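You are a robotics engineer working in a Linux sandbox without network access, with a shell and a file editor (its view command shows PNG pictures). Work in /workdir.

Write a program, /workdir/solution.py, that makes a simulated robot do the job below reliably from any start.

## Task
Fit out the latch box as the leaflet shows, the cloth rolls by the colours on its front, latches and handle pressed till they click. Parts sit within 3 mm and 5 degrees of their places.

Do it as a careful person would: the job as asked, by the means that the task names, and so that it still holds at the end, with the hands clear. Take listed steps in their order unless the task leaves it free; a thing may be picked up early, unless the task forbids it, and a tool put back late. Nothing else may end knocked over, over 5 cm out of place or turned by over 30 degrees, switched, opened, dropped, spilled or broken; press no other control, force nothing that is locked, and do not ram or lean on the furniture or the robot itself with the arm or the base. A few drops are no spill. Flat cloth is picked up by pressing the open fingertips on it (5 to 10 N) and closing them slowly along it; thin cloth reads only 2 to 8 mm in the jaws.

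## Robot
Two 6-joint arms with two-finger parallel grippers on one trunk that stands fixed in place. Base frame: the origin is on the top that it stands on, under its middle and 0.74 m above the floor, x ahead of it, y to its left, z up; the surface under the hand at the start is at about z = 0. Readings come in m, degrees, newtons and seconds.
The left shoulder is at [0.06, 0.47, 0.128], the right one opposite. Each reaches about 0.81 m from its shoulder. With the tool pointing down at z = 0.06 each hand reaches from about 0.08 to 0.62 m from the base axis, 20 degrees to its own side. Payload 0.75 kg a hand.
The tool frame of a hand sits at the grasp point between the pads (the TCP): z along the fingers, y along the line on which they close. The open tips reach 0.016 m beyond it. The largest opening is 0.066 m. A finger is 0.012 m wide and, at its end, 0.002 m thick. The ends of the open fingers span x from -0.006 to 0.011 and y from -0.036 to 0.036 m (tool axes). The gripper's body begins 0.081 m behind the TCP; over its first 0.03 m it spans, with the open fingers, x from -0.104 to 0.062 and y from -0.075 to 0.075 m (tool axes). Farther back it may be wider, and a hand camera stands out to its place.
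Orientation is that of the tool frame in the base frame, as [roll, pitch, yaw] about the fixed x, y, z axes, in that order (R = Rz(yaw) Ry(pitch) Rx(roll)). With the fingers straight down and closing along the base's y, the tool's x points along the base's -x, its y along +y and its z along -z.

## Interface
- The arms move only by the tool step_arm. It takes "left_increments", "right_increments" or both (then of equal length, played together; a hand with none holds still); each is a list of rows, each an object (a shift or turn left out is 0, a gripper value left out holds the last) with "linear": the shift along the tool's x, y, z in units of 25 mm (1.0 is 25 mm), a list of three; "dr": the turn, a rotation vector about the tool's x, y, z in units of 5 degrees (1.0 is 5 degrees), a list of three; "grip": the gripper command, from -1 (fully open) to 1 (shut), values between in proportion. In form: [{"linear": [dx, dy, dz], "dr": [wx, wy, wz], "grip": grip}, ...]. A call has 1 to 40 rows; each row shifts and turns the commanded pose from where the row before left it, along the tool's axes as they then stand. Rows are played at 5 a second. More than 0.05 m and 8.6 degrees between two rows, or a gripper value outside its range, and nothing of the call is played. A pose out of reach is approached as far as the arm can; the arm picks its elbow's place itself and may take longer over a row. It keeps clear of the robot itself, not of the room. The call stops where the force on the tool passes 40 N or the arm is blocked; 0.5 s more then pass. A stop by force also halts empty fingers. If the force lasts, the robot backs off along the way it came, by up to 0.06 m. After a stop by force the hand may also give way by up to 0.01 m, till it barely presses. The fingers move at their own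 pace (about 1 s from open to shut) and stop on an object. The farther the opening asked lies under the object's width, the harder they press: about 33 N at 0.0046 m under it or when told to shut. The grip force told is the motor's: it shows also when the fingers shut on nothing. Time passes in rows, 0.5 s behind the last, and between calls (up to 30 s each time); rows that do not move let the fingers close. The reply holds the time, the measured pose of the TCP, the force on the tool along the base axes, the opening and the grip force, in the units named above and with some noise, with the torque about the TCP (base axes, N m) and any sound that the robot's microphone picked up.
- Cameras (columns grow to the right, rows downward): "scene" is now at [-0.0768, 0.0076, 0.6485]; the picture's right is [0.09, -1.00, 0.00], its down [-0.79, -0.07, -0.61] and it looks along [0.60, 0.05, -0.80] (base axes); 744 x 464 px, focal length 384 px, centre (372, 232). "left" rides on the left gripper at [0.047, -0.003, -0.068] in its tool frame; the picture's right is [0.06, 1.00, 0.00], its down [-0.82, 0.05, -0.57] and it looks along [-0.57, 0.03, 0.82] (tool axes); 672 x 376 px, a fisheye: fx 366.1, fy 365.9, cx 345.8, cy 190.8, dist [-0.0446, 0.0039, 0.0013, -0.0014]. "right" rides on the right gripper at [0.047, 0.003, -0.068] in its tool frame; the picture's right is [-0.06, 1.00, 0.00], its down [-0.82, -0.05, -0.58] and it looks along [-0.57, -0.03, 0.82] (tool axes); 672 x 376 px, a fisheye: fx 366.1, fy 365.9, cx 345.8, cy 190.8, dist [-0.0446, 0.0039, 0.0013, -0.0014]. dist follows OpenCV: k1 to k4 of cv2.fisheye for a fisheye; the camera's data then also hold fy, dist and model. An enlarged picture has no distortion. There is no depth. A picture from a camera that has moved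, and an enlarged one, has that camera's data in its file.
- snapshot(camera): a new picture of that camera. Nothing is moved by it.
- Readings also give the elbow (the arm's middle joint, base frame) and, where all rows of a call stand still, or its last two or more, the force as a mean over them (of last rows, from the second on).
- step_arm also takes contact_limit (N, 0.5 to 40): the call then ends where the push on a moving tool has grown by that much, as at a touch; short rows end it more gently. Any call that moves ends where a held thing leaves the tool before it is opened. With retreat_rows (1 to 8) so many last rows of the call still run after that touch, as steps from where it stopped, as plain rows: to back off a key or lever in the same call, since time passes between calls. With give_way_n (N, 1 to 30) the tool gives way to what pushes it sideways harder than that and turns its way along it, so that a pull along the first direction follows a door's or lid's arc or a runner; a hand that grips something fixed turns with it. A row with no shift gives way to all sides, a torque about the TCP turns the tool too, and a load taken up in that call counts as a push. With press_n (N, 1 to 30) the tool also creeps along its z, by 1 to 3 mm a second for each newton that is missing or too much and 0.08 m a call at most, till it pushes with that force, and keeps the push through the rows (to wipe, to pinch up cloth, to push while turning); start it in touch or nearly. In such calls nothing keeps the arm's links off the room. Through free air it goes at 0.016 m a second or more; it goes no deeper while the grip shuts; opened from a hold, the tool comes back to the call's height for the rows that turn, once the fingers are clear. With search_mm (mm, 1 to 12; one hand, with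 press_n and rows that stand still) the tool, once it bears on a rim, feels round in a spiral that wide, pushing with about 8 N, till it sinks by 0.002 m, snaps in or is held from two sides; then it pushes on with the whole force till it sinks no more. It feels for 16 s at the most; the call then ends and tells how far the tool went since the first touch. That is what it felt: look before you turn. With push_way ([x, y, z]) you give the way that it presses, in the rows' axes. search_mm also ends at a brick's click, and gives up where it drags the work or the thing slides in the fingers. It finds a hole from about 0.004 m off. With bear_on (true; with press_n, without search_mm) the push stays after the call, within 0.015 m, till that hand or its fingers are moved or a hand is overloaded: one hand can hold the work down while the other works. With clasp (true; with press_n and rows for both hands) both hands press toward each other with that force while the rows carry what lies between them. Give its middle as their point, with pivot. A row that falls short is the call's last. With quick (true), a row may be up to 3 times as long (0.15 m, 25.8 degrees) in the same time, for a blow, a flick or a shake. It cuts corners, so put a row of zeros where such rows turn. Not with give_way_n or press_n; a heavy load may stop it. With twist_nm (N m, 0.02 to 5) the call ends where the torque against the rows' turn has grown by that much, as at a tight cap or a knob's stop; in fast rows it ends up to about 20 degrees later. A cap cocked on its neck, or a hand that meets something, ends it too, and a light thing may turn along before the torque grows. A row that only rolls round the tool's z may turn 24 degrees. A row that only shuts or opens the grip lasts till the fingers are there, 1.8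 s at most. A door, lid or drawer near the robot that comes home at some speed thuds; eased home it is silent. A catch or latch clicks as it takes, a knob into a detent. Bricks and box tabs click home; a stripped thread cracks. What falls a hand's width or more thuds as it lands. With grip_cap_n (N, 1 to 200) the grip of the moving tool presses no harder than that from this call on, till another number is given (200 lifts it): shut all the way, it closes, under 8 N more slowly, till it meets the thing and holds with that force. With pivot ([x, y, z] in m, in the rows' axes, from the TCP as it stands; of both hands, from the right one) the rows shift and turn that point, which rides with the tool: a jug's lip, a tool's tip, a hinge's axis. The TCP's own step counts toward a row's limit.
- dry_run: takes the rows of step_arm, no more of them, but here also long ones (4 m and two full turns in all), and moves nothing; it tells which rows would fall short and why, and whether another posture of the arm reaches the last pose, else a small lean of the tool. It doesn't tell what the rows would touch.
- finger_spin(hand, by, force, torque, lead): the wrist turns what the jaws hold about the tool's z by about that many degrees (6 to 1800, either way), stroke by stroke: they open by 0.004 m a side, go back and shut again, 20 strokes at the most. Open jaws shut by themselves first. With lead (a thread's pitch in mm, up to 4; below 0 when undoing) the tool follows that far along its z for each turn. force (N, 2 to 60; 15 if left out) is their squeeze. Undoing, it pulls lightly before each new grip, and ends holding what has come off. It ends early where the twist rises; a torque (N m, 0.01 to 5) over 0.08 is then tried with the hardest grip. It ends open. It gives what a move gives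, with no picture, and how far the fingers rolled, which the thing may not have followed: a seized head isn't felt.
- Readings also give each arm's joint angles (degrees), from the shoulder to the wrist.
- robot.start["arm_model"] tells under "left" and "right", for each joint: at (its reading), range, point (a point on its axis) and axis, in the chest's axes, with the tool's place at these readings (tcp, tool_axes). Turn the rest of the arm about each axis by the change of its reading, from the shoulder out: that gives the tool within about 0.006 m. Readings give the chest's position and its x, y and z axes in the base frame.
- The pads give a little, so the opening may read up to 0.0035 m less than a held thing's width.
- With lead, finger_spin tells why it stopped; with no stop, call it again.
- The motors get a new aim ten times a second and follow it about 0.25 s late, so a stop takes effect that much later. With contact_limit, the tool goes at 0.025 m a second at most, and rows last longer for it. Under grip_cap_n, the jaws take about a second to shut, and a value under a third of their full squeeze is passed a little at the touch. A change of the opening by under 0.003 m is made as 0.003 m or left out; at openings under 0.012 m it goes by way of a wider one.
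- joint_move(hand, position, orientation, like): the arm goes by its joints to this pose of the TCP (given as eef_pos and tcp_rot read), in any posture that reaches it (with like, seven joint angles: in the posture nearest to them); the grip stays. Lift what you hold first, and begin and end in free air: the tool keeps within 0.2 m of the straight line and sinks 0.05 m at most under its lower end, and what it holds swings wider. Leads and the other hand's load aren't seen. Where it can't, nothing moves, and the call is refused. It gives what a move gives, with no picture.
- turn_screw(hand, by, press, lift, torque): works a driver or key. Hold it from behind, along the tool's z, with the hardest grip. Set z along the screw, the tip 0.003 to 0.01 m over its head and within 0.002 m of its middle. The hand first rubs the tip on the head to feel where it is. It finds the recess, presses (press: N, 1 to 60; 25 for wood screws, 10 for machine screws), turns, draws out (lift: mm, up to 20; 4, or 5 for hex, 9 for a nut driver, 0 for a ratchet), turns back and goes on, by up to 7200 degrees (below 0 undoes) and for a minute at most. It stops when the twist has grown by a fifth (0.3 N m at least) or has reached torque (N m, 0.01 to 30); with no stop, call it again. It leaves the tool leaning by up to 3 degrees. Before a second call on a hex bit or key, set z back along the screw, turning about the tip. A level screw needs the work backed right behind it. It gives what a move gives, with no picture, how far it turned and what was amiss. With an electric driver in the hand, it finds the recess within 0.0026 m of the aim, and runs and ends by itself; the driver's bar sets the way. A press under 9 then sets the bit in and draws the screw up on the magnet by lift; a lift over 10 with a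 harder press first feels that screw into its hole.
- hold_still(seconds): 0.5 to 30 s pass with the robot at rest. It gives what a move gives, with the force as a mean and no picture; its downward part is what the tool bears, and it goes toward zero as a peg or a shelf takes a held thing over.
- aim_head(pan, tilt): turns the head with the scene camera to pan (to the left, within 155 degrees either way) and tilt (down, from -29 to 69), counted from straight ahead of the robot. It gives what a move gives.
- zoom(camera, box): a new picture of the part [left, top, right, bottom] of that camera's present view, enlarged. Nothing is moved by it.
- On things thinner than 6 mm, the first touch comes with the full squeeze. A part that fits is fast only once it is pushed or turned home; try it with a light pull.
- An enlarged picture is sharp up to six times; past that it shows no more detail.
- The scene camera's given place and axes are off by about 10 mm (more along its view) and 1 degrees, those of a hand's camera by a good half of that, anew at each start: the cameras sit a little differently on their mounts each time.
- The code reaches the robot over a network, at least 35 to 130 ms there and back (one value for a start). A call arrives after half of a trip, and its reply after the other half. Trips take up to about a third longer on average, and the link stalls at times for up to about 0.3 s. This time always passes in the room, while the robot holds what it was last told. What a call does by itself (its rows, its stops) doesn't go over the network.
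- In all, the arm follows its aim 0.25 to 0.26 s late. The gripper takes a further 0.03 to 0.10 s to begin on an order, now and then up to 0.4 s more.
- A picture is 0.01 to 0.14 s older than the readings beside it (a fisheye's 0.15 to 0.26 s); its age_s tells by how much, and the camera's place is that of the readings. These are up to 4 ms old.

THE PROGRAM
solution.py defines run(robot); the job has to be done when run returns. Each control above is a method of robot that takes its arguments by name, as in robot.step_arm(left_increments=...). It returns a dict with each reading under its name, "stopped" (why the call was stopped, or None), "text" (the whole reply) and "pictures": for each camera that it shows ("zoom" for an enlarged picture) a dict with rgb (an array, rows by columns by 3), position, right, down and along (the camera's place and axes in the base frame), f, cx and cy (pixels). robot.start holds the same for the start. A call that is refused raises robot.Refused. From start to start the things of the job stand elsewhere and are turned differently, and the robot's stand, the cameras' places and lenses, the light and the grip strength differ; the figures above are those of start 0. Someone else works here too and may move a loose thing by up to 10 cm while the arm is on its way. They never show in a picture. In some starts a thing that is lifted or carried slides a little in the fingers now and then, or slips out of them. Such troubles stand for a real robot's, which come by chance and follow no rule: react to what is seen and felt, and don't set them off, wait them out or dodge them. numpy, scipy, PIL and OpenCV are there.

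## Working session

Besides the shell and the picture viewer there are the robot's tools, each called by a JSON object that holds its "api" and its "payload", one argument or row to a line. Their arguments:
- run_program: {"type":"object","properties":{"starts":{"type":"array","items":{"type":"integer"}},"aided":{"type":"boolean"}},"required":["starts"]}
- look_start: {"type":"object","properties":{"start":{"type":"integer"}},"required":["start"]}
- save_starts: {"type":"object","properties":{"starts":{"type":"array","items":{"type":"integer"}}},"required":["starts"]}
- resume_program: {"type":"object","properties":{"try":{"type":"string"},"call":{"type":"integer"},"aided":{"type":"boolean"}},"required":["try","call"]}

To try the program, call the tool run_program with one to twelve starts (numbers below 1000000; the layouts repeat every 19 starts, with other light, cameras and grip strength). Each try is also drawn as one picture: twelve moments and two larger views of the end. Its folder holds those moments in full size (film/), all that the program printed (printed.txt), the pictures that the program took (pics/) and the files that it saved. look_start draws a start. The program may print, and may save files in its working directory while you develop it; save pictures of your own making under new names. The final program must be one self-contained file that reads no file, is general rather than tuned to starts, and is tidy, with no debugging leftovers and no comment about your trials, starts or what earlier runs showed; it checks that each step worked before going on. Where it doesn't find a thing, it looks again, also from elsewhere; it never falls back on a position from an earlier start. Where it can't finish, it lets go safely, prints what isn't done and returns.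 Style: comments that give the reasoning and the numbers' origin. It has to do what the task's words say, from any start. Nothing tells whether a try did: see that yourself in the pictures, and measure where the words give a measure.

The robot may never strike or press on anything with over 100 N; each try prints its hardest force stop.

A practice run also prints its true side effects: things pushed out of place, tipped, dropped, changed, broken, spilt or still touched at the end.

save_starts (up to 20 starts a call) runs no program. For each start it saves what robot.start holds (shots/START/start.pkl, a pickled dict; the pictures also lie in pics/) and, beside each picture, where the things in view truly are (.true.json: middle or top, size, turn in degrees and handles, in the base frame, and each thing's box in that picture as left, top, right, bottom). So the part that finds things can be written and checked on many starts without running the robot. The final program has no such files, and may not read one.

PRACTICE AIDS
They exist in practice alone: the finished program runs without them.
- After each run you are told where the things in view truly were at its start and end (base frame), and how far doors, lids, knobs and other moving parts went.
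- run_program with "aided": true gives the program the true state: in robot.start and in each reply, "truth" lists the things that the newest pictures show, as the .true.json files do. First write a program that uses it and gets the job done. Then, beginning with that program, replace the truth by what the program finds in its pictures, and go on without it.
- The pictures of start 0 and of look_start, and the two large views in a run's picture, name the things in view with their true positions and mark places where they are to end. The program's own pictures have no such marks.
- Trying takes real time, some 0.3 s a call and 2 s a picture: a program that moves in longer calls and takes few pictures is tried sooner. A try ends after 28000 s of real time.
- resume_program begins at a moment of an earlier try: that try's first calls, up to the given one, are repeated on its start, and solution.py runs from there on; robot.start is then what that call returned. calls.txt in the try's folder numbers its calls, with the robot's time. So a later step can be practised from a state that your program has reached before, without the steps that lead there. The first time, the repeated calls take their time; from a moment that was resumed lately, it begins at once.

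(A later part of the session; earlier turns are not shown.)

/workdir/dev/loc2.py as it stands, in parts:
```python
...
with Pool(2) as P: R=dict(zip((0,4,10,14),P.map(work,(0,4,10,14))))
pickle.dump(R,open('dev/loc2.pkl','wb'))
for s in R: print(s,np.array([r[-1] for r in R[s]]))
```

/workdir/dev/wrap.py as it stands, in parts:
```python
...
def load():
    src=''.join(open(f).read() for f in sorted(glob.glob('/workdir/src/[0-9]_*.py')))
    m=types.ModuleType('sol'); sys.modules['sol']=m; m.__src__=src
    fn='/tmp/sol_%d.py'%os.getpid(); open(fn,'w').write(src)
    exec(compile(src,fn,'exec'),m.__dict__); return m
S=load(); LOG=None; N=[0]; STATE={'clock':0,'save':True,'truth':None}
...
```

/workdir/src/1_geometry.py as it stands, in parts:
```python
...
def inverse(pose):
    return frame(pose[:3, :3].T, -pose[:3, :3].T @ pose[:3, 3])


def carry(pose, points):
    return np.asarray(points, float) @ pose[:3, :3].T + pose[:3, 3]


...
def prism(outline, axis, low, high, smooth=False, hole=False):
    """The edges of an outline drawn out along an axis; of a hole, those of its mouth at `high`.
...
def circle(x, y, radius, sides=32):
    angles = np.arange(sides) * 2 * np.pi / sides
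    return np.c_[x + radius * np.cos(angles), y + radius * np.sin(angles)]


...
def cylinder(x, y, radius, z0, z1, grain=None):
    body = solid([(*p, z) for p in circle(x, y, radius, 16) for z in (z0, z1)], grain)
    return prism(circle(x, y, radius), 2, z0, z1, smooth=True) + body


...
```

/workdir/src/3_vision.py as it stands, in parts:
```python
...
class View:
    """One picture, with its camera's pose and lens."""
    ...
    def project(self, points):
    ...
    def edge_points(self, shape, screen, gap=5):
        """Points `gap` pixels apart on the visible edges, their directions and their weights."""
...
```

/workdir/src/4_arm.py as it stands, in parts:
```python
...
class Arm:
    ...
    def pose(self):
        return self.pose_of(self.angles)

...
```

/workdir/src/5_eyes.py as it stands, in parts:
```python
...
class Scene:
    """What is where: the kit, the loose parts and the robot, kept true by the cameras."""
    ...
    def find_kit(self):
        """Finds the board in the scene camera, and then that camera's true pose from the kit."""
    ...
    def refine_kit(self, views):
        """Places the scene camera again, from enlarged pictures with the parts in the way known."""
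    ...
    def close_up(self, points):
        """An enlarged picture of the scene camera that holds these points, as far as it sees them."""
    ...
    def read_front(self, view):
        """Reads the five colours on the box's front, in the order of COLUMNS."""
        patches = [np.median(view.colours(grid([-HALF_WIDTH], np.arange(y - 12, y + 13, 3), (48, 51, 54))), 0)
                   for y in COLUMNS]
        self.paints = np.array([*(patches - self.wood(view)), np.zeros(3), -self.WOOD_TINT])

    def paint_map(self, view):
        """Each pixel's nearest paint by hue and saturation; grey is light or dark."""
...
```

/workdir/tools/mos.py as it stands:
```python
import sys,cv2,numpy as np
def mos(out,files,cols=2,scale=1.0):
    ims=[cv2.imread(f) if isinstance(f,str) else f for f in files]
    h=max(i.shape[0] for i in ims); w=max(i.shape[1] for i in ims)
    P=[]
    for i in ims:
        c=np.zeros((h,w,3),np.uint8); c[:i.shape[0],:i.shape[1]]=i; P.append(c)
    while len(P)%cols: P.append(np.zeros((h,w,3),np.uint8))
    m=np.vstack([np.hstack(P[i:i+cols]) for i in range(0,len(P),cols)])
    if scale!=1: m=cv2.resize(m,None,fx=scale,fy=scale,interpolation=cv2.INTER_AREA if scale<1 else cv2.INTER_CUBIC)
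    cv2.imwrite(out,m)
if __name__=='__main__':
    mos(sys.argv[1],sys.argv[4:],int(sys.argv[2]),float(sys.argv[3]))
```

```bash
cd /workdir/runs; cat 008_start4/log.txt; for s in 14 10 7; do echo; cut -c1-150 008_start$s/log.txt | grep -v "short\|purple\|0 0.0 | " | tail -22; done
```

```text
   5.1   0.8    << step_arm None ["right joints allow a turn about the tool's z of: [170.0, -170.0]"]
   5.1   1.0 fit 001 find_mount 0.2s cam[13.20 -7.15 -13.53 | 0.20 -0.15 0.17] fing 130/0.99
   6.7   1.0    << step_arm None ["right joints allow a turn about the tool's z of: [170.0, -170.0]"]
   6.7   1.1 fit 002 find_mount 0.0s cam[-0.01 0.00 -0.00 | 0.00 -0.01 0.00] fing 127/0.98
   6.7   1.1 (57.6 -4.7 -77.7 | -35.2 -0.2 93.5)
   7.7   1.1    << step_arm None ["left joints allow a turn about the tool's z of: [170.0, -170.0]"]
   7.7   1.3 fit 003 find_mount 0.2s cam[2.50 -1.04 -13.84 | -0.01 -0.13 -0.53] fing 135/0.96
   9.2   1.3    << step_arm None ["left joints allow a turn about the tool's z of: [170.0, -170.0]"]
   9.2   1.3 fit 004 find_mount 0.0s cam[-0.06 0.06 -0.03 | 0.02 0.03 0.02] fing 135/0.99
   9.2   1.3 (49.3 -4.0 -82.0 | -35.1 0.1 86.0)
  11.7   3.2 fit 005 find_kit 0.3s cam[11.59 -12.33 -0.39 | 0.78 0.86 -0.25] board 849/0.84 box 473/0.77
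  11.7   3.2 (-240.0 -80.0 0.0 | 0.0 0.0 0.0)
  11.7   3.9 fit 006 refine_kit 0.6s cam[-0.12 -0.25 -0.46 | 0.01 -0.03 0.01] box 2121/0.88[-0.13 0.01 0.00 | 0.00 0.00 -0.01] board 2589/0.87
  11.7  54.6 survey
  11.7  54.6      long divider 6 (-95.8 -246.9 -0.0 | -0.0 0.0 -0.1) 340 0.42
  11.7  54.6      short divider 6 None 241 0.45
  11.7  54.6      short divider 6 None 241 0.45
  11.7  54.6      short divider 6 (-0.1 -295.2 10.0 | -0.0 -0.0 0.0) 86 0.98
  11.7  54.6      short divider 6 (-0.1 -340.2 10.0 | -0.0 -0.0 0.0) 89 0.98
  11.7  54.6      cloth roll 0 (200.9 223.8 10.0 | -0.0 -0.0 -0.0) 148 0.52
  11.7  54.6      cloth roll 0 (124.3 223.9 10.0 | 0.0 0.0 -0.0) 73 0.29
  11.7  54.6      cloth roll 1 (47.7 393.5 10.0 | 0.0 -0.0 0.0) 86 0.37
  11.7  54.6      cloth roll 1 (95.6 342.8 10.0 | 0.0 -0.0 -0.0) 77 0.48
  11.7  54.6      cloth roll 2 (180.2 342.1 10.0 | -0.0 0.0 0.0) 98 0.70
  11.7  54.6      cloth roll 2 (-29.7 223.4 10.0 | 0.0 -0.0 -0.0) 176 0.46
  11.7  54.6      cloth roll 3 (114.8 382.1 31.5 | -25.8 90.0 24.0) 41 0.73
  11.7  54.6      cloth roll 3 (201.7 394.0 10.0 | 0.0 -0.0 -0.0) 45 0.53
  11.7  54.6      cloth roll 4 (-29.2 393.3 10.0 | 0.0 -0.0 0.0) 164 0.41
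  11.7  54.6      cloth roll 4 (47.3 223.6 10.0 | 0.0 -0.0 0.0) 155 0.45
  11.7  54.6      lid 6 (174.9 -0.0 9.9 | -0.0 0.1 -0.1) 1291 0.78
  11.7  54.6      handle 7 (117.2 -331.1 10.0 | -0.0 0.0 92.5) 13 0.31
  11.7  54.6      latch 7 (-93.9 378.7 -0.0 | 0.0 -0.0 90.1) 20 0.45
  11.7  54.6      latch 7 (59.8 -400.0 10.0 | -0.0 -0.0 -0.2) 31 1.00
  11.7  54.7 survey picture 7
  11.7  55.0 fit 008 refine_kit 0.3s cam[0.15 -0.20 0.00 | 0.01 0.01 0.01] box 2117/0.88[0.02 -0.06 0.00 | 0.00 0.00 0.00] board 2891/0.82

   9.6   1.1 (50.0 4.4 -75.1 | -35.3 0.1 86.5)
  12.2   3.1 fit 005 find_kit 0.3s cam[-5.62 -7.30 7.20 | 0.51 0.24 1.17] board 724/0.80 box 405/0.82
  12.2   3.1 (-239.6 16.4 0.0 | 0.0 0.0 -2.0)
  12.2   3.7 fit 006 refine_kit 0.5s cam[0.75 -0.19 -0.08 | 0.02 0.04 0.00] box 2101/0.89[-0.10 0.13 0.00 | 0.00 0.00 -0.00] board 2609/0.88
  12.2  58.6 survey
  12.2  58.6      long divider 6 None 473 0.47
  12.2  58.6      cloth roll 0 (124.0 224.3 10.0 | 0.0 0.0 -0.0) 80 0.64
  12.2  58.6      cloth roll 0 (200.7 224.4 10.0 | 0.0 0.0 -0.0) 89 0.36
  12.2  58.6      cloth roll 1 (124.1 309.2 10.0 | 0.0 0.0 0.0) 94 0.51
  12.2  58.6      cloth roll 1 (47.4 393.8 10.0 | 0.0 -0.0 -0.0) 83 0.45
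  12.2  58.6      cloth roll 2 (200.4 309.0 10.0 | 0.0 0.0 -0.0) 55 0.47
  12.2  58.6      cloth roll 2 (-29.8 224.0 10.0 | 0.0 0.0 -0.0) 20 0.55
  12.2  58.6      cloth roll 3 (201.7 394.3 10.0 | 0.0 -0.0 0.0) 72 0.40
  12.2  58.6      cloth roll 3 (124.7 394.2 10.0 | 0.0 -0.0 0.0) 78 0.41
  12.2  58.6      cloth roll 4 (47.1 224.1 10.0 | -0.0 0.0 -0.0) 121 0.46
  12.2  58.6      cloth roll 4 (-29.5 393.6 10.0 | 0.0 0.0 -0.0) 52 0.27
  12.2  58.6      lid 6 (124.9 33.1 9.9 | 0.0 -0.0 178.6) 768 0.20
  12.2  58.6      handle 7 (108.2 -290.2 10.0 | 0.0 -0.0 39.6) 41 0.49
  12.2  58.6      latch 7 (-20.3 -400.0 10.0 | -0.0 -0.0 -0.1) 35 1.00
  12.2  58.6      latch 7 (59.9 -400.0 10.0 | -0.0 -0.0 -0.2) 33 0.94
  12.2  58.6 survey picture 7
  12.2  59.0 fit 008 refine_kit 0.4s cam[0.17 0.03 0.07 | -0.00 0.01 -0.00] box 2106/0.88[0.02 0.00 0.00 | 0.00 0.00 -0.00] board 2950/0.82

   8.8   1.3 (45.9 -6.2 -73.4 | -35.3 0.1 85.9)
  11.1   3.2 fit 005 find_kit 0.3s cam[-7.38 9.69 -9.93 | -0.07 -0.68 -1.57] board 721/0.84 box 398/0.82
  11.1   3.2 (-225.8 48.1 0.0 | 0.0 0.0 2.0)
  11.1   3.9 fit 006 refine_kit 0.6s cam[-1.02 0.56 -0.90 | -0.03 -0.12 -0.03] box 2127/0.90[-0.08 0.14 0.00 | 0.00 0.00 -0.01] board 2570/0.89
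  11.1  43.7 survey
  11.1  43.7      long divider 6 None 490 0.46
  11.1  43.7      cloth roll 0 (123.8 224.5 10.0 | 0.0 0.0 -0.0) 72 0.74
  11.1  43.7      cloth roll 0 (200.7 224.6 10.0 | 0.0 0.0 0.0) 73 0.56
  11.1  43.7      cloth roll 1 (95.3 343.3 10.0 | 0.0 0.0 -0.0) 84 0.46
  11.1  43.7      cloth roll 1 (47.4 394.0 10.0 | 0.0 -0.0 0.0) 55 0.40
  11.1  43.7      cloth roll 2 (205.5 311.5 10.0 | -0.0 0.0 0.0) 47 0.36
  11.1  43.7      cloth roll 2 (-29.9 224.3 10.0 | -0.0 0.0 0.0) 116 0.42
  11.1  43.7      cloth roll 3 (201.6 394.4 10.0 | 0.0 -0.0 -0.0) 45 0.44
  11.1  43.7      cloth roll 3 (124.0 393.9 10.0 | -0.0 -0.0 0.0) 9 0.11
  11.1  43.7      cloth roll 4 (46.9 224.4 10.0 | 0.0 0.0 -0.0) 123 0.50
  11.1  43.7      cloth roll 4 (-29.5 393.8 10.0 | 0.0 -0.0 -0.0) 91 0.34
  11.1  43.7      lid 6 (175.1 0.2 9.9 | 0.0 0.0 0.0) 1251 0.83
  11.1  43.7      handle 7 (98.2 -243.1 10.0 | 0.0 0.0 47.1) 30 0.40
  11.1  43.7      latch 7 (-20.3 -400.0 10.0 | -0.0 0.0 0.0) 38 1.00
  11.1  43.7      latch 7 (59.8 -400.0 10.0 | -0.0 -0.0 -0.0) 34 1.00
  11.1  43.7 survey picture 7
  11.1  44.2 fit 008 refine_kit 0.4s cam[0.04 0.08 -0.06 | -0.01 0.00 -0.01] box 2124/0.91[-0.01 0.01 0.00 | 0.00 0.00 -0.00] board 2841/0.82

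   8.4   1.2 fit 004 find_mount 0.0s cam[0.01 0.14 -0.06 | 0.05 -0.00 0.05] fing 138/0.99
   8.4   1.2 (47.3 -0.9 -69.7 | -34.8 -0.2 86.4)
  10.7   3.2 fit 005 find_kit 0.3s cam[-5.29 2.38 -1.17 | -0.44 -0.25 0.75] board 845/0.81 box 474/0.79
  10.7   3.8 fit 006 refine_kit 0.6s cam[-0.50 0.33 -0.62 | -0.01 -0.07 -0.02] box 2108/0.89[-0.05 0.13 0.00 | 0.00 0.00 0.01] board 2584/0.84
  10.7  43.7 survey
  10.7  43.7      long divider 6 None 460 0.47
  10.7  43.7      cloth roll 0 (124.0 224.2 10.0 | 0.0 0.0 -0.0) 76 0.58
  10.7  43.7      cloth roll 0 (200.6 224.3 10.0 | 0.0 0.0 -0.0) 86 0.42
  10.7  43.7      cloth roll 1 (47.4 393.8 10.0 | 0.0 -0.0 -0.0) 79 0.53
  10.7  43.7      cloth roll 1 (124.2 309.1 10.0 | 0.0 0.0 0.0) 116 0.43
  10.7  43.7      cloth roll 2 (186.8 301.5 31.5 | -1.0 90.0 27.6) 147 0.40
  10.7  43.7      cloth roll 2 (-29.7 223.9 10.0 | 0.0 0.0 -0.0) 20 0.30
  10.7  43.7      cloth roll 3 (201.4 394.1 10.0 | 0.0 -0.0 -0.0) 45 0.49
  10.7  43.7      cloth roll 3 (124.1 393.6 10.0 | 0.0 0.0 -0.0) 14 0.07
  10.7  43.7      cloth roll 4 (-51.3 422.4 10.0 | 0.0 0.0 0.0) 150 0.37
  10.7  43.7      cloth roll 4 (32.3 226.3 10.0 | 0.0 0.0 -0.0) 134 0.56
  10.7  43.7      lid 6 (174.8 0.1 9.9 | 0.0 0.1 -0.0) 1200 0.83
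  10.7  43.7      handle 7 (131.2 -357.8 17.7 | 4.5 90.0 -15.2) 98 0.52
  10.7  43.7      latch 7 (-20.3 -400.0 10.0 | -0.0 0.0 -0.1) 36 1.00
  10.7  43.7      latch 7 (59.7 -400.0 10.0 | -0.0 -0.0 -0.2) 32 1.00
  10.7  43.7 survey picture 7
  10.7  44.1 fit 008 refine_kit 0.4s cam[0.11 -0.04 0.06 | 0.00 0.01 0.00] box 2108/0.91[0.00 0.01 0.00 | 0.00 0.00 -0.00] board 2856/0.79
```

```bash
cd /workdir; cat > dev/off.py <<'EOF'
"""offline replay of the first look"""
import sys; sys.path[:0]=['/workdir/dev','/workdir/tools']
from wrap import *
from mos import mos
class Fake:
    def __init__(s,run):
        s.v,am=pickle.load(open(f'/workdir/runs/{run}/views.pkl','rb')); s.v=[v for v in s.v]; s.readings=dict(s.v[-1][3],arm_model=am); s.z=[v for v in s.v if v[0]=='zoom']; s.k=0
    def move(s,*a,**k): return s.readings
    def snapshot(s,c): return S.View([v for v in s.v if v[0]==c][-1][2])
    def zoom(s,b): s.k+=1; return S.View(s.z[(s.k-1)%len(s.z)][2])
def setup(run):
    L=Fake(run); arms=[S.Arm(L,h) for h in('right','left')]; sc=S.Scene(L,arms); sc.find_kit()
    views=[sc.close_up(t) for t in sc.TILES]; sc.refine_kit(views); sc.read_front(views[1]); return sc,views
PAL=np.array([(128,0,128),(0,220,220),(0,160,0),(180,130,255),(255,120,0),(60,100,140),(255,255,255),(0,0,0),(128,128,128)],np.uint8)
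EOF
cat > /tmp/t.py <<'EOF'
import sys; sys.path[:0]=['/workdir/dev']
from off import *
ims=[]
for run in('008_start4','008_start7'):
    sc,views=setup(run); print(sc.paints)
    ims+=[v.image[...,::-1].astype(np.uint8) for v in views[::2]]+[PAL[sc.paint_map(v)] for v in views[::2]]
mos('/tmp/a.png',ims,2)
EOF
python /tmp/t.py
```

```text
[[-0.36 -0.5   0.12]
 [ 0.14  0.11 -0.58]
 [-0.66 -0.04 -0.18]
 [ 0.07 -0.3   0.08]
 [-0.78 -0.23  0.25]
 [ 0.    0.    0.  ]
 [ 0.19  0.39  0.84]]
[[-0.29 -0.44  0.17]
 [ 0.18  0.15 -0.56]
 [-0.58  0.04 -0.1 ]
 [ 0.18 -0.17  0.21]
 [-0.64 -0.07  0.39]
 [ 0.    0.    0.  ]
 [ 0.19  0.39  0.84]]
```

View /tmp/a.png

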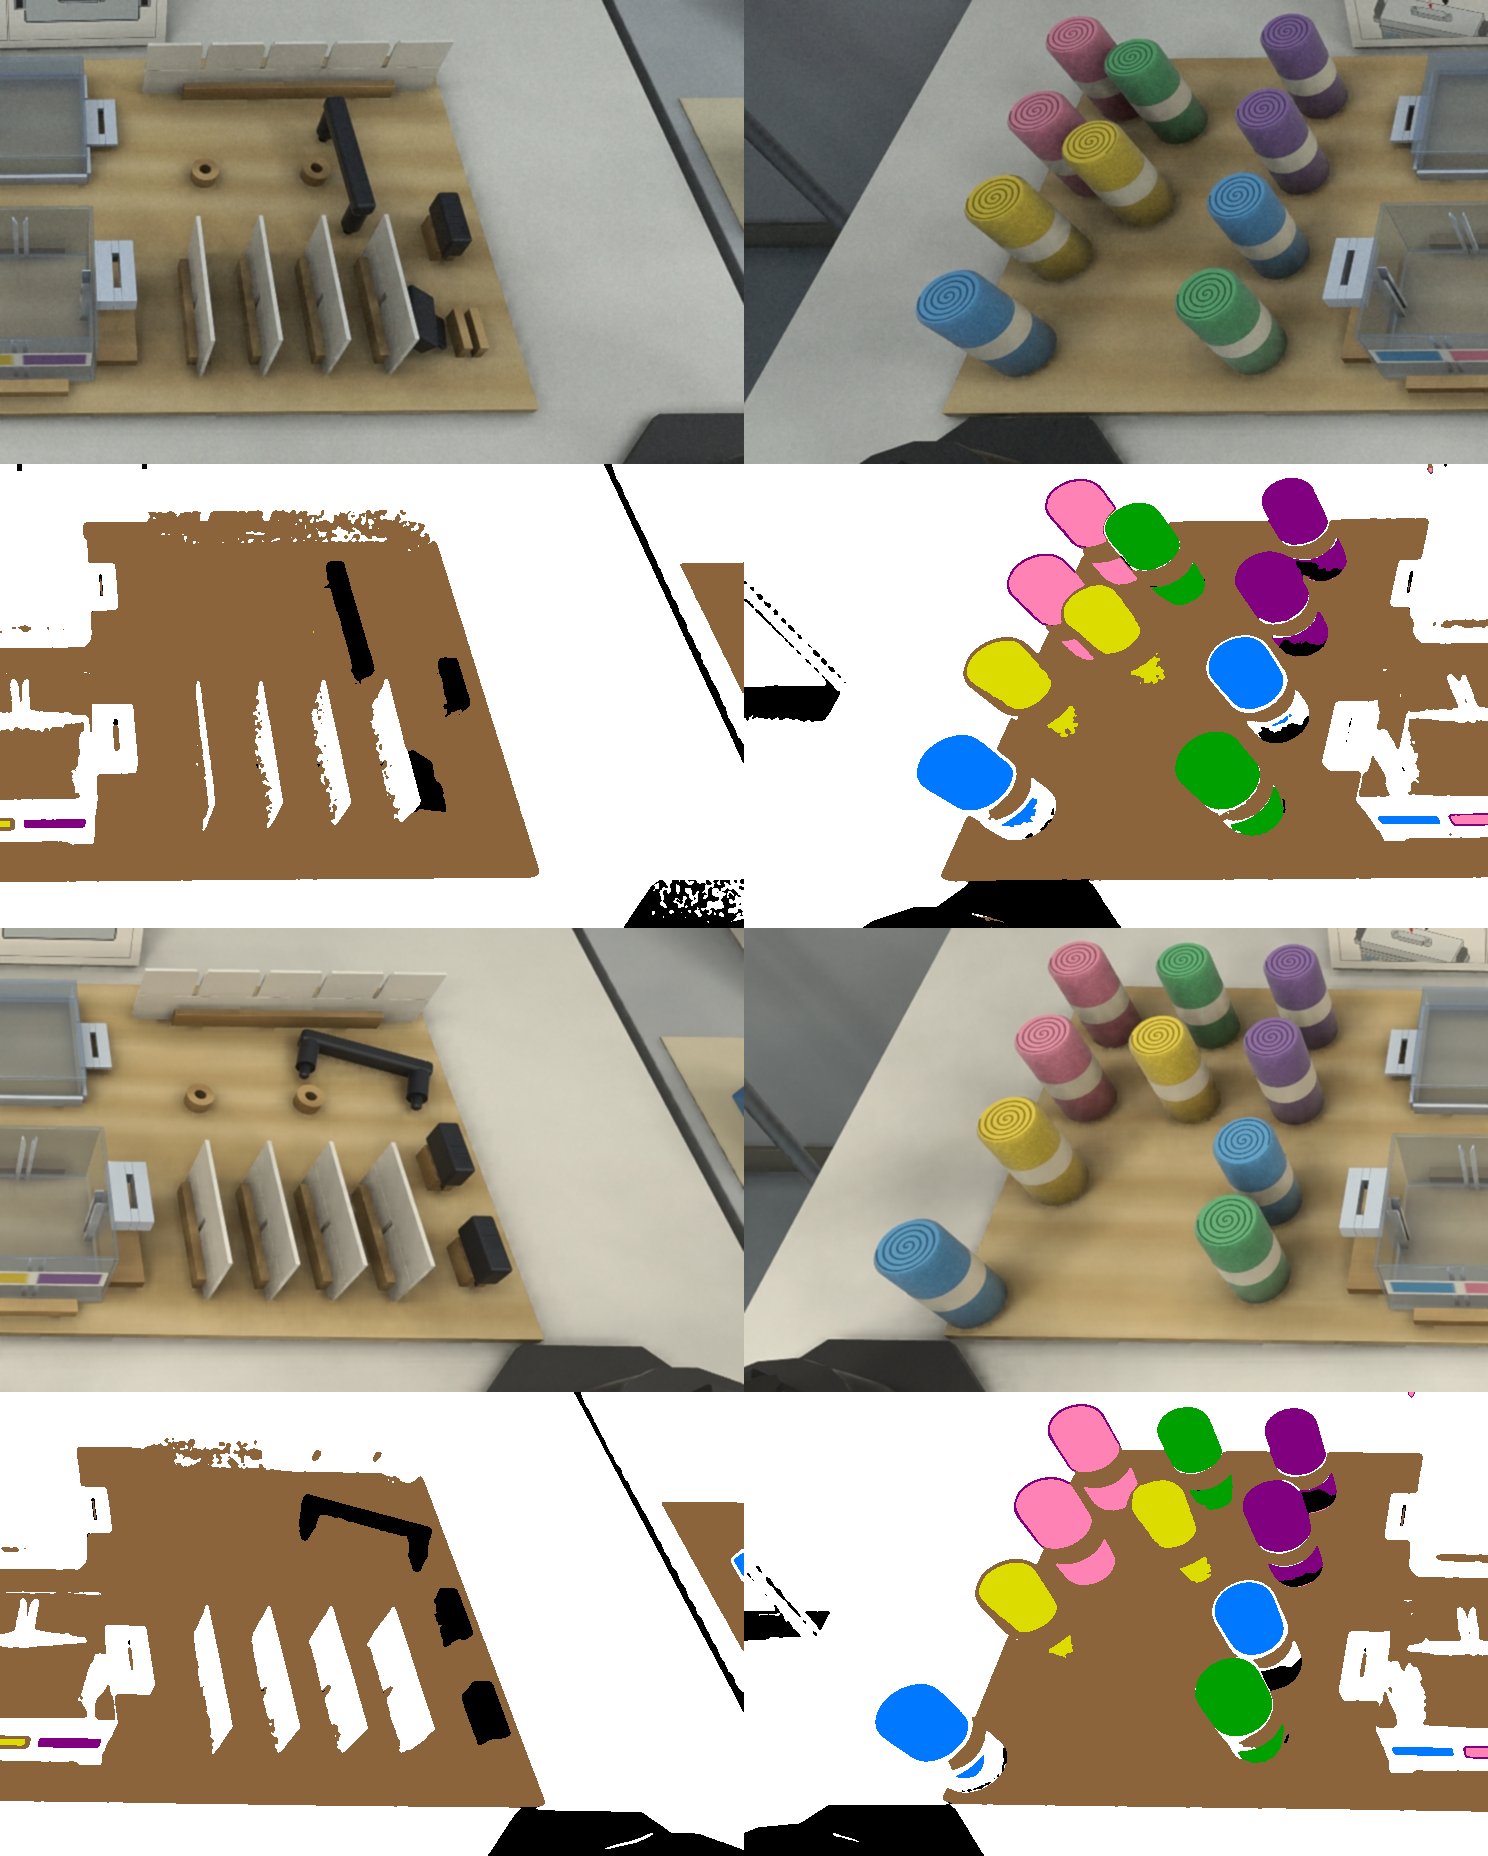

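```bash
cd /workdir; cat > /tmp/t.py <<'EOF'
import sys; sys.path[:0]=['/workdir/dev']
from off import *
import json
R=pickle.load(open('dev/loc2.pkl','rb')); ims=[]
rolls=[np.array(t['centre'][:2])*1e3-[241,-6] for t in json.load(open('shots/14/pics/000_scene.true.json'))['things'] if 'roll' in t['name']]
c=[]
for r in R[14]:
    if r[1]!='left' or r[-1]<.7: continue
    v=S.View(pickle.load(open(r[0],'rb'))); P=r[4].copy(); P[:3,3]*=1e3; v.pose=S.at(-241,6)@P
    for x,y in rolls:
        u=v.project([x,y,54]); d=np.linalg.norm(v.pose[:3,3]-[x,y,54])
        if (u>90).all() and u[1]<330 and u[0]<580 and (S.carry(S.inverse(v.pose),[x,y,54])[2]>50): c.append((d,v,x,y,u,r[0]))
c.sort(key=lambda a:a[0]); print([(round(a[0]),a[-1][-7:]) for a in c[:20]])
for d,v,x,y,u,f in c[:16:2]:
    k=2.6; im=cv2.resize(v.pic['rgb'][...,::-1] if hasattr(v,'pic') else v.image[...,::-1].astype(np.uint8),None,fx=k,fy=k,interpolation=cv2.INTER_CUBIC)
    sh=S.cylinder(x,y,21.5,10,98)+S.prism(S.circle(x,y,21.5),2,44,64,smooth=True)
    P,D,w=v.edge_points(sh,sh,6)
    for q in (v.project(P)+.5)*k-.5: cv2.circle(im,tuple(np.rint(q).astype(int)),1,(0,0,255),-1)
    a,b=(u*k).astype(int); im=np.pad(im,((200,200),(200,200),(0,0))); ims.append(im[b:b+400,a:a+400])
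mos('/tmp/a.png',ims,4)
EOF
python /tmp/t.py
```

```text
[(202, 'h39.pkl'), (205, 'h44.pkl'), (206, 'h41.pkl'), (208, 'h40.pkl'), (215, 'h36.pkl'), (215, 'h37.pkl'), (216, 'h38.pkl'), (217, 'h59.pkl'), (217, 'h42.pkl'), (217, 'h43.pkl'), (219, 'h59.pkl'), (230, 'h39.pkl'), (232, 'h45.pkl'), (235, 'h57.pkl'), (235, 'h41.pkl'), (236, 'h52.pkl'), (237, 'h44.pkl'), (237, 'h53.pkl'), (239, 'h40.pkl'), (239, 'h50.pkl')]
```

View /tmp/a.png

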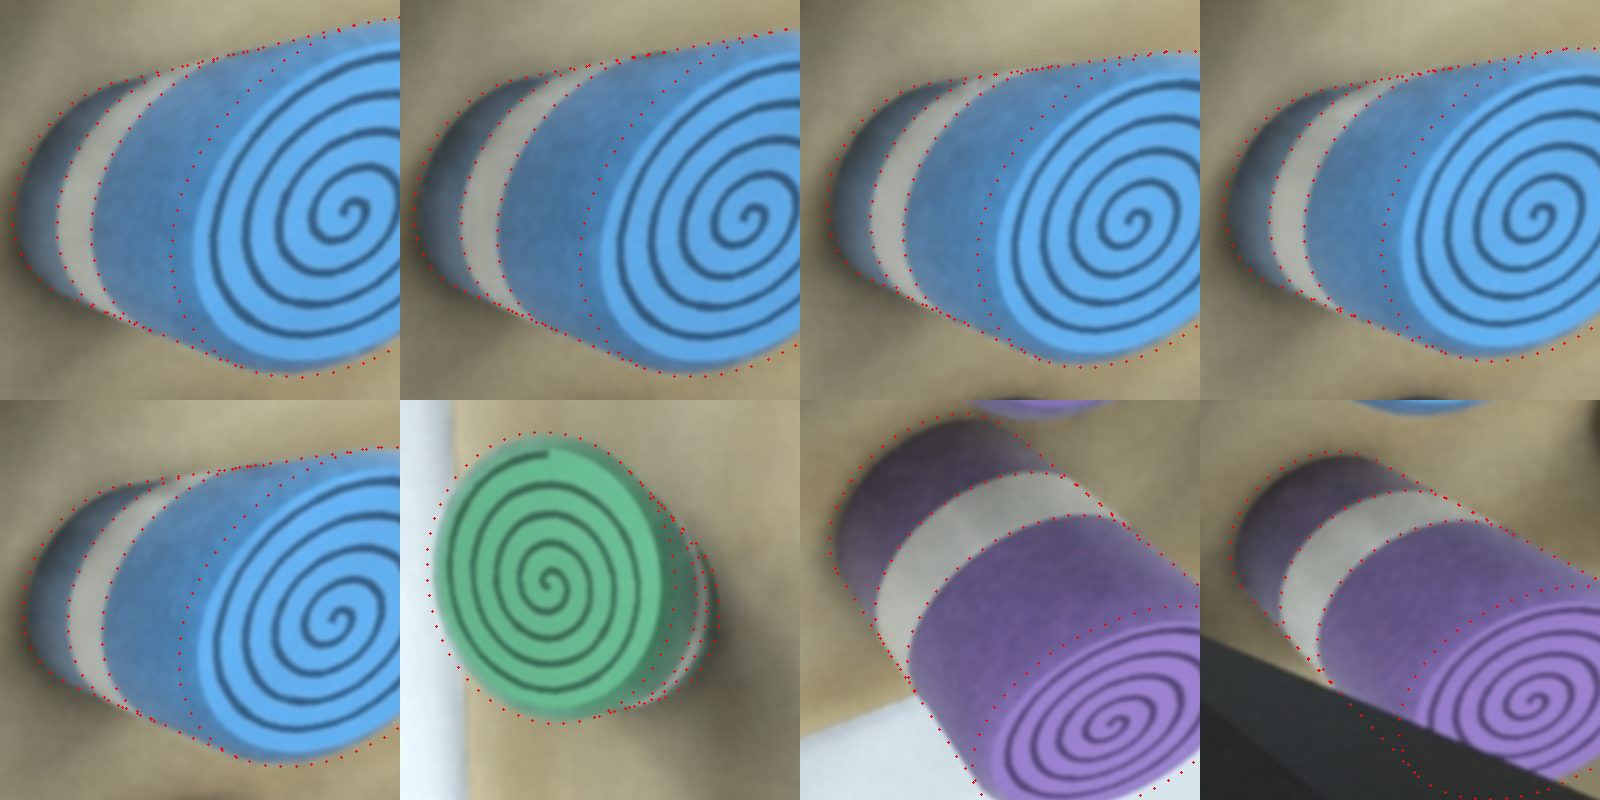

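```bash
cd /workdir && ls -la . src dev tools runs && wc -l src/* && cat src/1_geometry.py
```

```text
.:
total 40
drwxr-xr-x  9 agent agent 4096 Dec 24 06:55 .
drwxr-xr-x 22 root  root  4096 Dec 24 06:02 ..
drwxr-xr-x  3 agent agent 4096 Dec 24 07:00 dev
drwxr-xr-x  2 agent agent 4096 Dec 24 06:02 pics
drwxr-xr-x 18 agent agent 4096 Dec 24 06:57 runs
drwxr-xr-x 21 agent agent 4096 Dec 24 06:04 shots
-rw-r--r--  1 agent agent  744 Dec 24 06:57 solution.py
drwxr-xr-x  2 agent agent 4096 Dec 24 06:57 src
drwxr-xr-x  3 agent agent 4096 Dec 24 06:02 start0
drwxr-xr-x  2 agent agent 4096 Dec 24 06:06 tools

dev:
total 1072
drwxr-xr-x 3 agent agent   4096 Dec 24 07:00 .
drwxr-xr-x 9 agent agent   4096 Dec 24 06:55 ..
drwxr-xr-x 2 agent agent   4096 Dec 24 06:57 __pycache__
-rw-r--r-- 1 agent agent  27019 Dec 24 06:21 ba.pkl
-rw-r--r-- 1 agent agent   2484 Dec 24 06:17 ba.py
-rw-r--r-- 1 agent agent   3363 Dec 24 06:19 ba2.py
-rw-r--r-- 1 agent agent   1900 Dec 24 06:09 base.py
-rw-r--r-- 1 agent agent   2909 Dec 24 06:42 fba.py
-rw-r--r-- 1 agent agent   1054 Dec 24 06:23 kin.py
-rw-r--r-- 1 agent agent   4529 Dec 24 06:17 kit.py
-rw-r--r-- 1 agent agent  24611 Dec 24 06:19 loc.pkl
-rw-r--r-- 1 agent agent 968528 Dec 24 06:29 loc2.pkl
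-rw-r--r-- 1 agent agent    893 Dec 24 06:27 loc2.py
-rw-r--r-- 1 agent agent   1461 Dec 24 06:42 mounts.pkl
-rw-r--r-- 1 agent agent    891 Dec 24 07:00 off.py
-rw-r--r-- 1 agent agent   8813 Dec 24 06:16 vis.py
-rw-r--r-- 1 agent agent   3856 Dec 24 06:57 wrap.py

runs:
total 72
drwxr-xr-x 18 agent agent 4096 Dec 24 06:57 .
drwxr-xr-x  9 agent agent 4096 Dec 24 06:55 ..
drwxr-xr-x  3 agent agent 4096 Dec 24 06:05 002_start1
drwxr-xr-x  4 agent agent 4096 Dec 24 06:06 003_start0
drwxr-xr-x  4 agent agent 4096 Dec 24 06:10 004_start0
drwxr-xr-x  4 agent agent 4096 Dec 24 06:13 005_start0
drwxr-xr-x  4 agent agent 4096 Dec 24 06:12 005_start10
drwxr-xr-x  4 agent agent 4096 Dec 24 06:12 005_start12
drwxr-xr-x  4 agent agent 4096 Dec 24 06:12 005_start5
drwxr-xr-x  4 agent agent 4096 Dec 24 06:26 006_start0
drwxr-xr-x  4 agent agent 4096 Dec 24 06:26 006_start10
drwxr-xr-x  4 agent agent 4096 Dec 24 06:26 006_start14
drwxr-xr-x  4 agent agent 4096 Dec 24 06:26 006_start4
drwxr-xr-x  4 agent agent 4096 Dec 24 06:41 007_start0
drwxr-xr-x  4 agent agent 4096 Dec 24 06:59 008_start10
drwxr-xr-x  4 agent agent 4096 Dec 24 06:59 008_start14
drwxr-xr-x  4 agent agent 4096 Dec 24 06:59 008_start4
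drwxr-xr-x  4 agent agent 4096 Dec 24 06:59 008_start7

src:
total 76
drwxr-xr-x 2 agent agent  4096 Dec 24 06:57 .
drwxr-xr-x 9 agent agent  4096 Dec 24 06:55 ..
-rw-r--r-- 1 agent agent  8968 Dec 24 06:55 1_geometry.py
-rw-r--r-- 1 agent agent  6674 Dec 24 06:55 2_kit.py
-rw-r--r-- 1 agent agent 14501 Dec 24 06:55 3_vision.py
-rw-r--r-- 1 agent agent 15086 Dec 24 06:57 4_arm.py
-rw-r--r-- 1 agent agent 12164 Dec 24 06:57 5_eyes.py
-rw-r--r-- 1 agent agent   555 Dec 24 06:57 6_job.py

tools:
total 12
drwxr-xr-x 2 agent agent 4096 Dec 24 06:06 .
drwxr-xr-x 9 agent agent 4096 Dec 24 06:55 ..
-rw-r--r-- 1 agent agent  672 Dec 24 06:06 mos.py
  226 src/1_geometry.py
  139 src/2_kit.py
  264 src/3_vision.py
  315 src/4_arm.py
  234 src/5_eyes.py
   20 src/6_job.py
 1198 total
"""Fits out the latch box: dividers, cloth rolls, lid, latches and handle.

The parts have about a millimetre of play, and the arms' readings are off by ten times that.
So everything is measured by laying edge models of the kit over the pictures: the cameras'
mounts, the arms' joint errors, each part where it stands, and each part again in the fingers
just above its place.

Lengths are in mm. A pose is a 4 x 4 matrix in the kit's frame: its origin is on the table under
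the box's middle, x points away from the robot, y along the box to the left, z up.
"""
import itertools
from dataclasses import dataclass, field, fields, replace

import cv2
import numpy as np
from scipy.linalg import block_diag
from scipy.spatial import ConvexHull
from scipy.spatial.transform import Rotation

DEG = np.pi / 180


class Setback(Exception):
    """A step went wrong in a way that a new look and a new try may mend."""


class Stuck(Exception):
    """The job cannot go on."""


# ------------------------------------------------------------------------------------- geometry

def frame(rotation=np.eye(3), position=(0, 0, 0)):
    pose = np.eye(4)
    pose[:3, :3], pose[:3, 3] = rotation, position
    return pose


def turn(vector):
    return cv2.Rodrigues(np.array(vector, float))[0]


def at(x=0, y=0, z=0, yaw=0, pitch=0, roll=0):
    """A pose from a position and angles in degrees about the fixed x, y and z axes."""
    return frame(turn([0, 0, yaw * DEG]) @ turn([0, pitch * DEG, 0]) @ turn([roll * DEG, 0, 0]),
                 (x, y, z))


def inverse(pose):
    return frame(pose[:3, :3].T, -pose[:3, :3].T @ pose[:3, 3])


def carry(pose, points):
    return np.asarray(points, float) @ pose[:3, :3].T + pose[:3, 3]


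def unit(vectors):
    return vectors / np.maximum(np.linalg.norm(vectors, axis=-1, keepdims=True), 1e-12)


def twist(a, b):
    """The shift and the turn (rad), in the outer frame's axes, that take pose a to pose b."""
    spin = Rotation.from_matrix(b[:3, :3] @ a[:3, :3].T).as_rotvec()
    return np.r_[b[:3, 3] - a[:3, 3], spin]


def twisted(pose, by):
    return frame(turn(by[3:]) @ pose[:3, :3], pose[:3, 3] + by[:3])


def apart(a, b):
    """The distance (mm) and the angle (degrees) between two poses."""
    by = twist(a, b)
    return np.linalg.norm(by[:3]), np.linalg.norm(by[3:]) / DEG


def doubt(shift, degrees, axes=np.eye(4)):
    """The covariance of a twist, from standard deviations along and about a pose's axes."""
    root = block_diag(axes[:3, :3] * shift, axes[:3, :3] * degrees * DEG)
    return root @ root.T


# --------------------------------------------------------------------------------------- shapes

FACES = 22  # every solid is stored with this many planes, so that they stack in one array


def _empty(*size, kind=float):
    return field(default_factory=lambda: np.zeros((0, *size), kind))


@dataclass
class Shape:
    """Edges to find in pictures, and convex solids that hide them and must not be hit."""
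    edges: np.ndarray = _empty(4, 3)       # both ends, and the normals of the two faces that meet
    smooth: np.ndarray = _empty(kind=bool)  # such an edge shows only as part of the outline
    weight: np.ndarray = _empty()
    planes: np.ndarray = _empty(FACES, 4)
    corners: np.ndarray = _empty(8, 3)     # of each solid's bounding box
    opaque: np.ndarray = _empty(kind=bool)
    skin: np.ndarray = _empty(3)           # surface points, for shapes that the robot moves

    def __add__(self, other):
        return join([self, other])

    def placed(self, pose):
        edges = self.edges @ pose[:3, :3].T
        edges[:, :2] += pose[:3, 3]
        return replace(self, edges=edges, planes=self.planes @ inverse(pose),
                       corners=carry(pose, self.corners), skin=carry(pose, self.skin))

    def lines(self, keep=slice(None)):
        return Shape(self.edges[keep], self.smooth[keep], self.weight[keep])

    def solids(self):
        return Shape(planes=self.planes, corners=self.corners, opaque=self.opaque, skin=self.skin)

    def clear(self):
        """Clear plastic hides nothing, and its edges are faint and come in close pairs."""
        return replace(self, weight=self.weight * 0.4, opaque=self.opaque & False)

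    def paired(self):
        return self + self.placed(at(yaw=180))


def join(shapes):
    shapes = [Shape(), *shapes]
    return Shape(*[np.concatenate([getattr(s, f.name) for s in shapes]) for f in fields(Shape)])


def lines(edges, smooth=False):
    """Long edges are cut into pieces of 12 mm, each either in a picture or out of it."""
    edges = np.array(edges, float)
    count = np.ceil(np.linalg.norm(edges[:, 1] - edges[:, 0], axis=1) / 12).astype(int)
    pieces = np.repeat(edges, count, 0)
    step = (pieces[:, 1] - pieces[:, 0]) / np.repeat(count, count)[:, None]
    pieces[:, 0] += step * np.concatenate([np.arange(n) for n in count])[:, None]
    pieces[:, 1] = pieces[:, 0] + step
    return Shape(pieces, np.repeat(np.broadcast_to(smooth, len(edges)), count), np.ones(len(pieces)))


def solid(points, grain=None):
    """The convex hull of the points, with surface points `grain` apart if that is given."""
    points = np.array(points, float)
    hull = ConvexHull(points)
    planes = np.unique(hull.equations.round(5), axis=0)
    planes = np.pad(planes, ((0, FACES - len(planes)), (0, 0)), mode="edge")
    corners = np.array(list(itertools.product(*zip(points.min(0), points.max(0)))))
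    skin = np.zeros((0, 3))
    if grain:
        for triangle in points[hull.simplices]:
            n = int(np.ptp(triangle, axis=0).max() * 1.5 / grain) + 1
            mix = np.array([(i, j, n - i - j) for i in range(n + 1) for j in range(n + 1 - i)])
            skin = np.r_[skin, mix @ triangle / n]
        first = np.unique(np.floor(skin / grain), axis=0, return_index=True)[1]
        skin = np.r_[points[hull.vertices], skin[first]]
    return Shape(planes=planes[None], corners=corners[None], opaque=np.ones(1, bool), skin=skin)


def cuboid(x0, x1, y0, y1, z0, z1, grain=None):
    return solid(list(itertools.product((x0, x1), (y0, y1), (z0, z1))), grain)


def prism(outline, axis, low, high, smooth=False, hole=False):
    """The edges of an outline drawn out along an axis; of a hole, those of its mouth at `high`.

    The outline's coordinates are those of the two axes that follow `axis` in cyclic order.
    """
    a = np.array(outline, float)
    if cv2.contourArea(a.astype(np.float32), oriented=True) < 0:
        a = a[::-1]
    b = np.roll(a, -1, 0)

    def lift(flat, height):
        return np.roll(np.c_[np.full(len(flat), float(height)), flat], axis, 1)

    side, up = lift(unit((b - a)[:, ::-1] * [1, -1]), 0), lift(0 * a, 1)
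    if hole:
        return lines(np.stack([lift(a, high), lift(b, high), -side, up], 1))
    return (lines(np.stack([lift(a, high), lift(b, high), side, up], 1))
            + lines(np.stack([lift(a, low), lift(b, low), side, -up], 1))
            + lines(np.stack([lift(a, low), lift(a, high), side, np.roll(side, 1, 0)], 1), smooth))


def oblong(a0, a1, b0, b1, radius=0):
    corners = np.array([(a1 - radius, b1 - radius), (a0 + radius, b1 - radius),
                        (a0 + radius, b0 + radius), (a1 - radius, b0 + radius)], float)
    if not radius:
        return corners
    angles = (np.arange(4)[:, None] * 90 + [0, 30, 60, 90]) * DEG
    return (corners[:, None] + radius * np.stack([np.cos(angles), np.sin(angles)], 2)).reshape(-1, 2)


def circle(x, y, radius, sides=32):
    angles = np.arange(sides) * 2 * np.pi / sides
    return np.c_[x + radius * np.cos(angles), y + radius * np.sin(angles)]


def block(x0, x1, y0, y1, z0, z1, grain=None):
    return prism(oblong(x0, x1, y0, y1), 2, z0, z1) + cuboid(x0, x1, y0, y1, z0, z1, grain)


def rounded_block(x0, x1, y0, y1, z0, z1, radius, grain):
    spans = [(x0, x1), (y0, y1), (z0, z1)]
    sides = join(prism(oblong(*spans[(k + 1) % 3], *spans[(k + 2) % 3], radius), k,
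                       spans[k][0] + radius, spans[k][1] - radius, smooth=True) for k in range(3))
    inset = 0.3 * radius  # the rounding takes this much off a corner
    return sides.lines(sides.smooth) + cuboid(*(np.array(spans) + [inset, -inset]).ravel(), grain)


def cylinder(x, y, radius, z0, z1, grain=None):
    body = solid([(*p, z) for p in circle(x, y, radius, 16) for z in (z0, z1)], grain)
    return prism(circle(x, y, radius), 2, z0, z1, smooth=True) + body


def clearance(points, shape, enough=15.0):
    """The least distance from the points to the shape's solids, below 0 where they are inside."""
    low, high = shape.corners.min(1) - enough, shape.corners.max(1) + enough
    least = enough
    for k in np.flatnonzero((low < points.max(0)).all(1) & (high > points.min(0)).all(1)):
        near = points[((points > low[k]) & (points < high[k])).all(1)]
        if len(near):
            least = min(least, (near @ shape.planes[k, :, :3].T + shape.planes[k, :, 3]).max(1).min())
    return least
```

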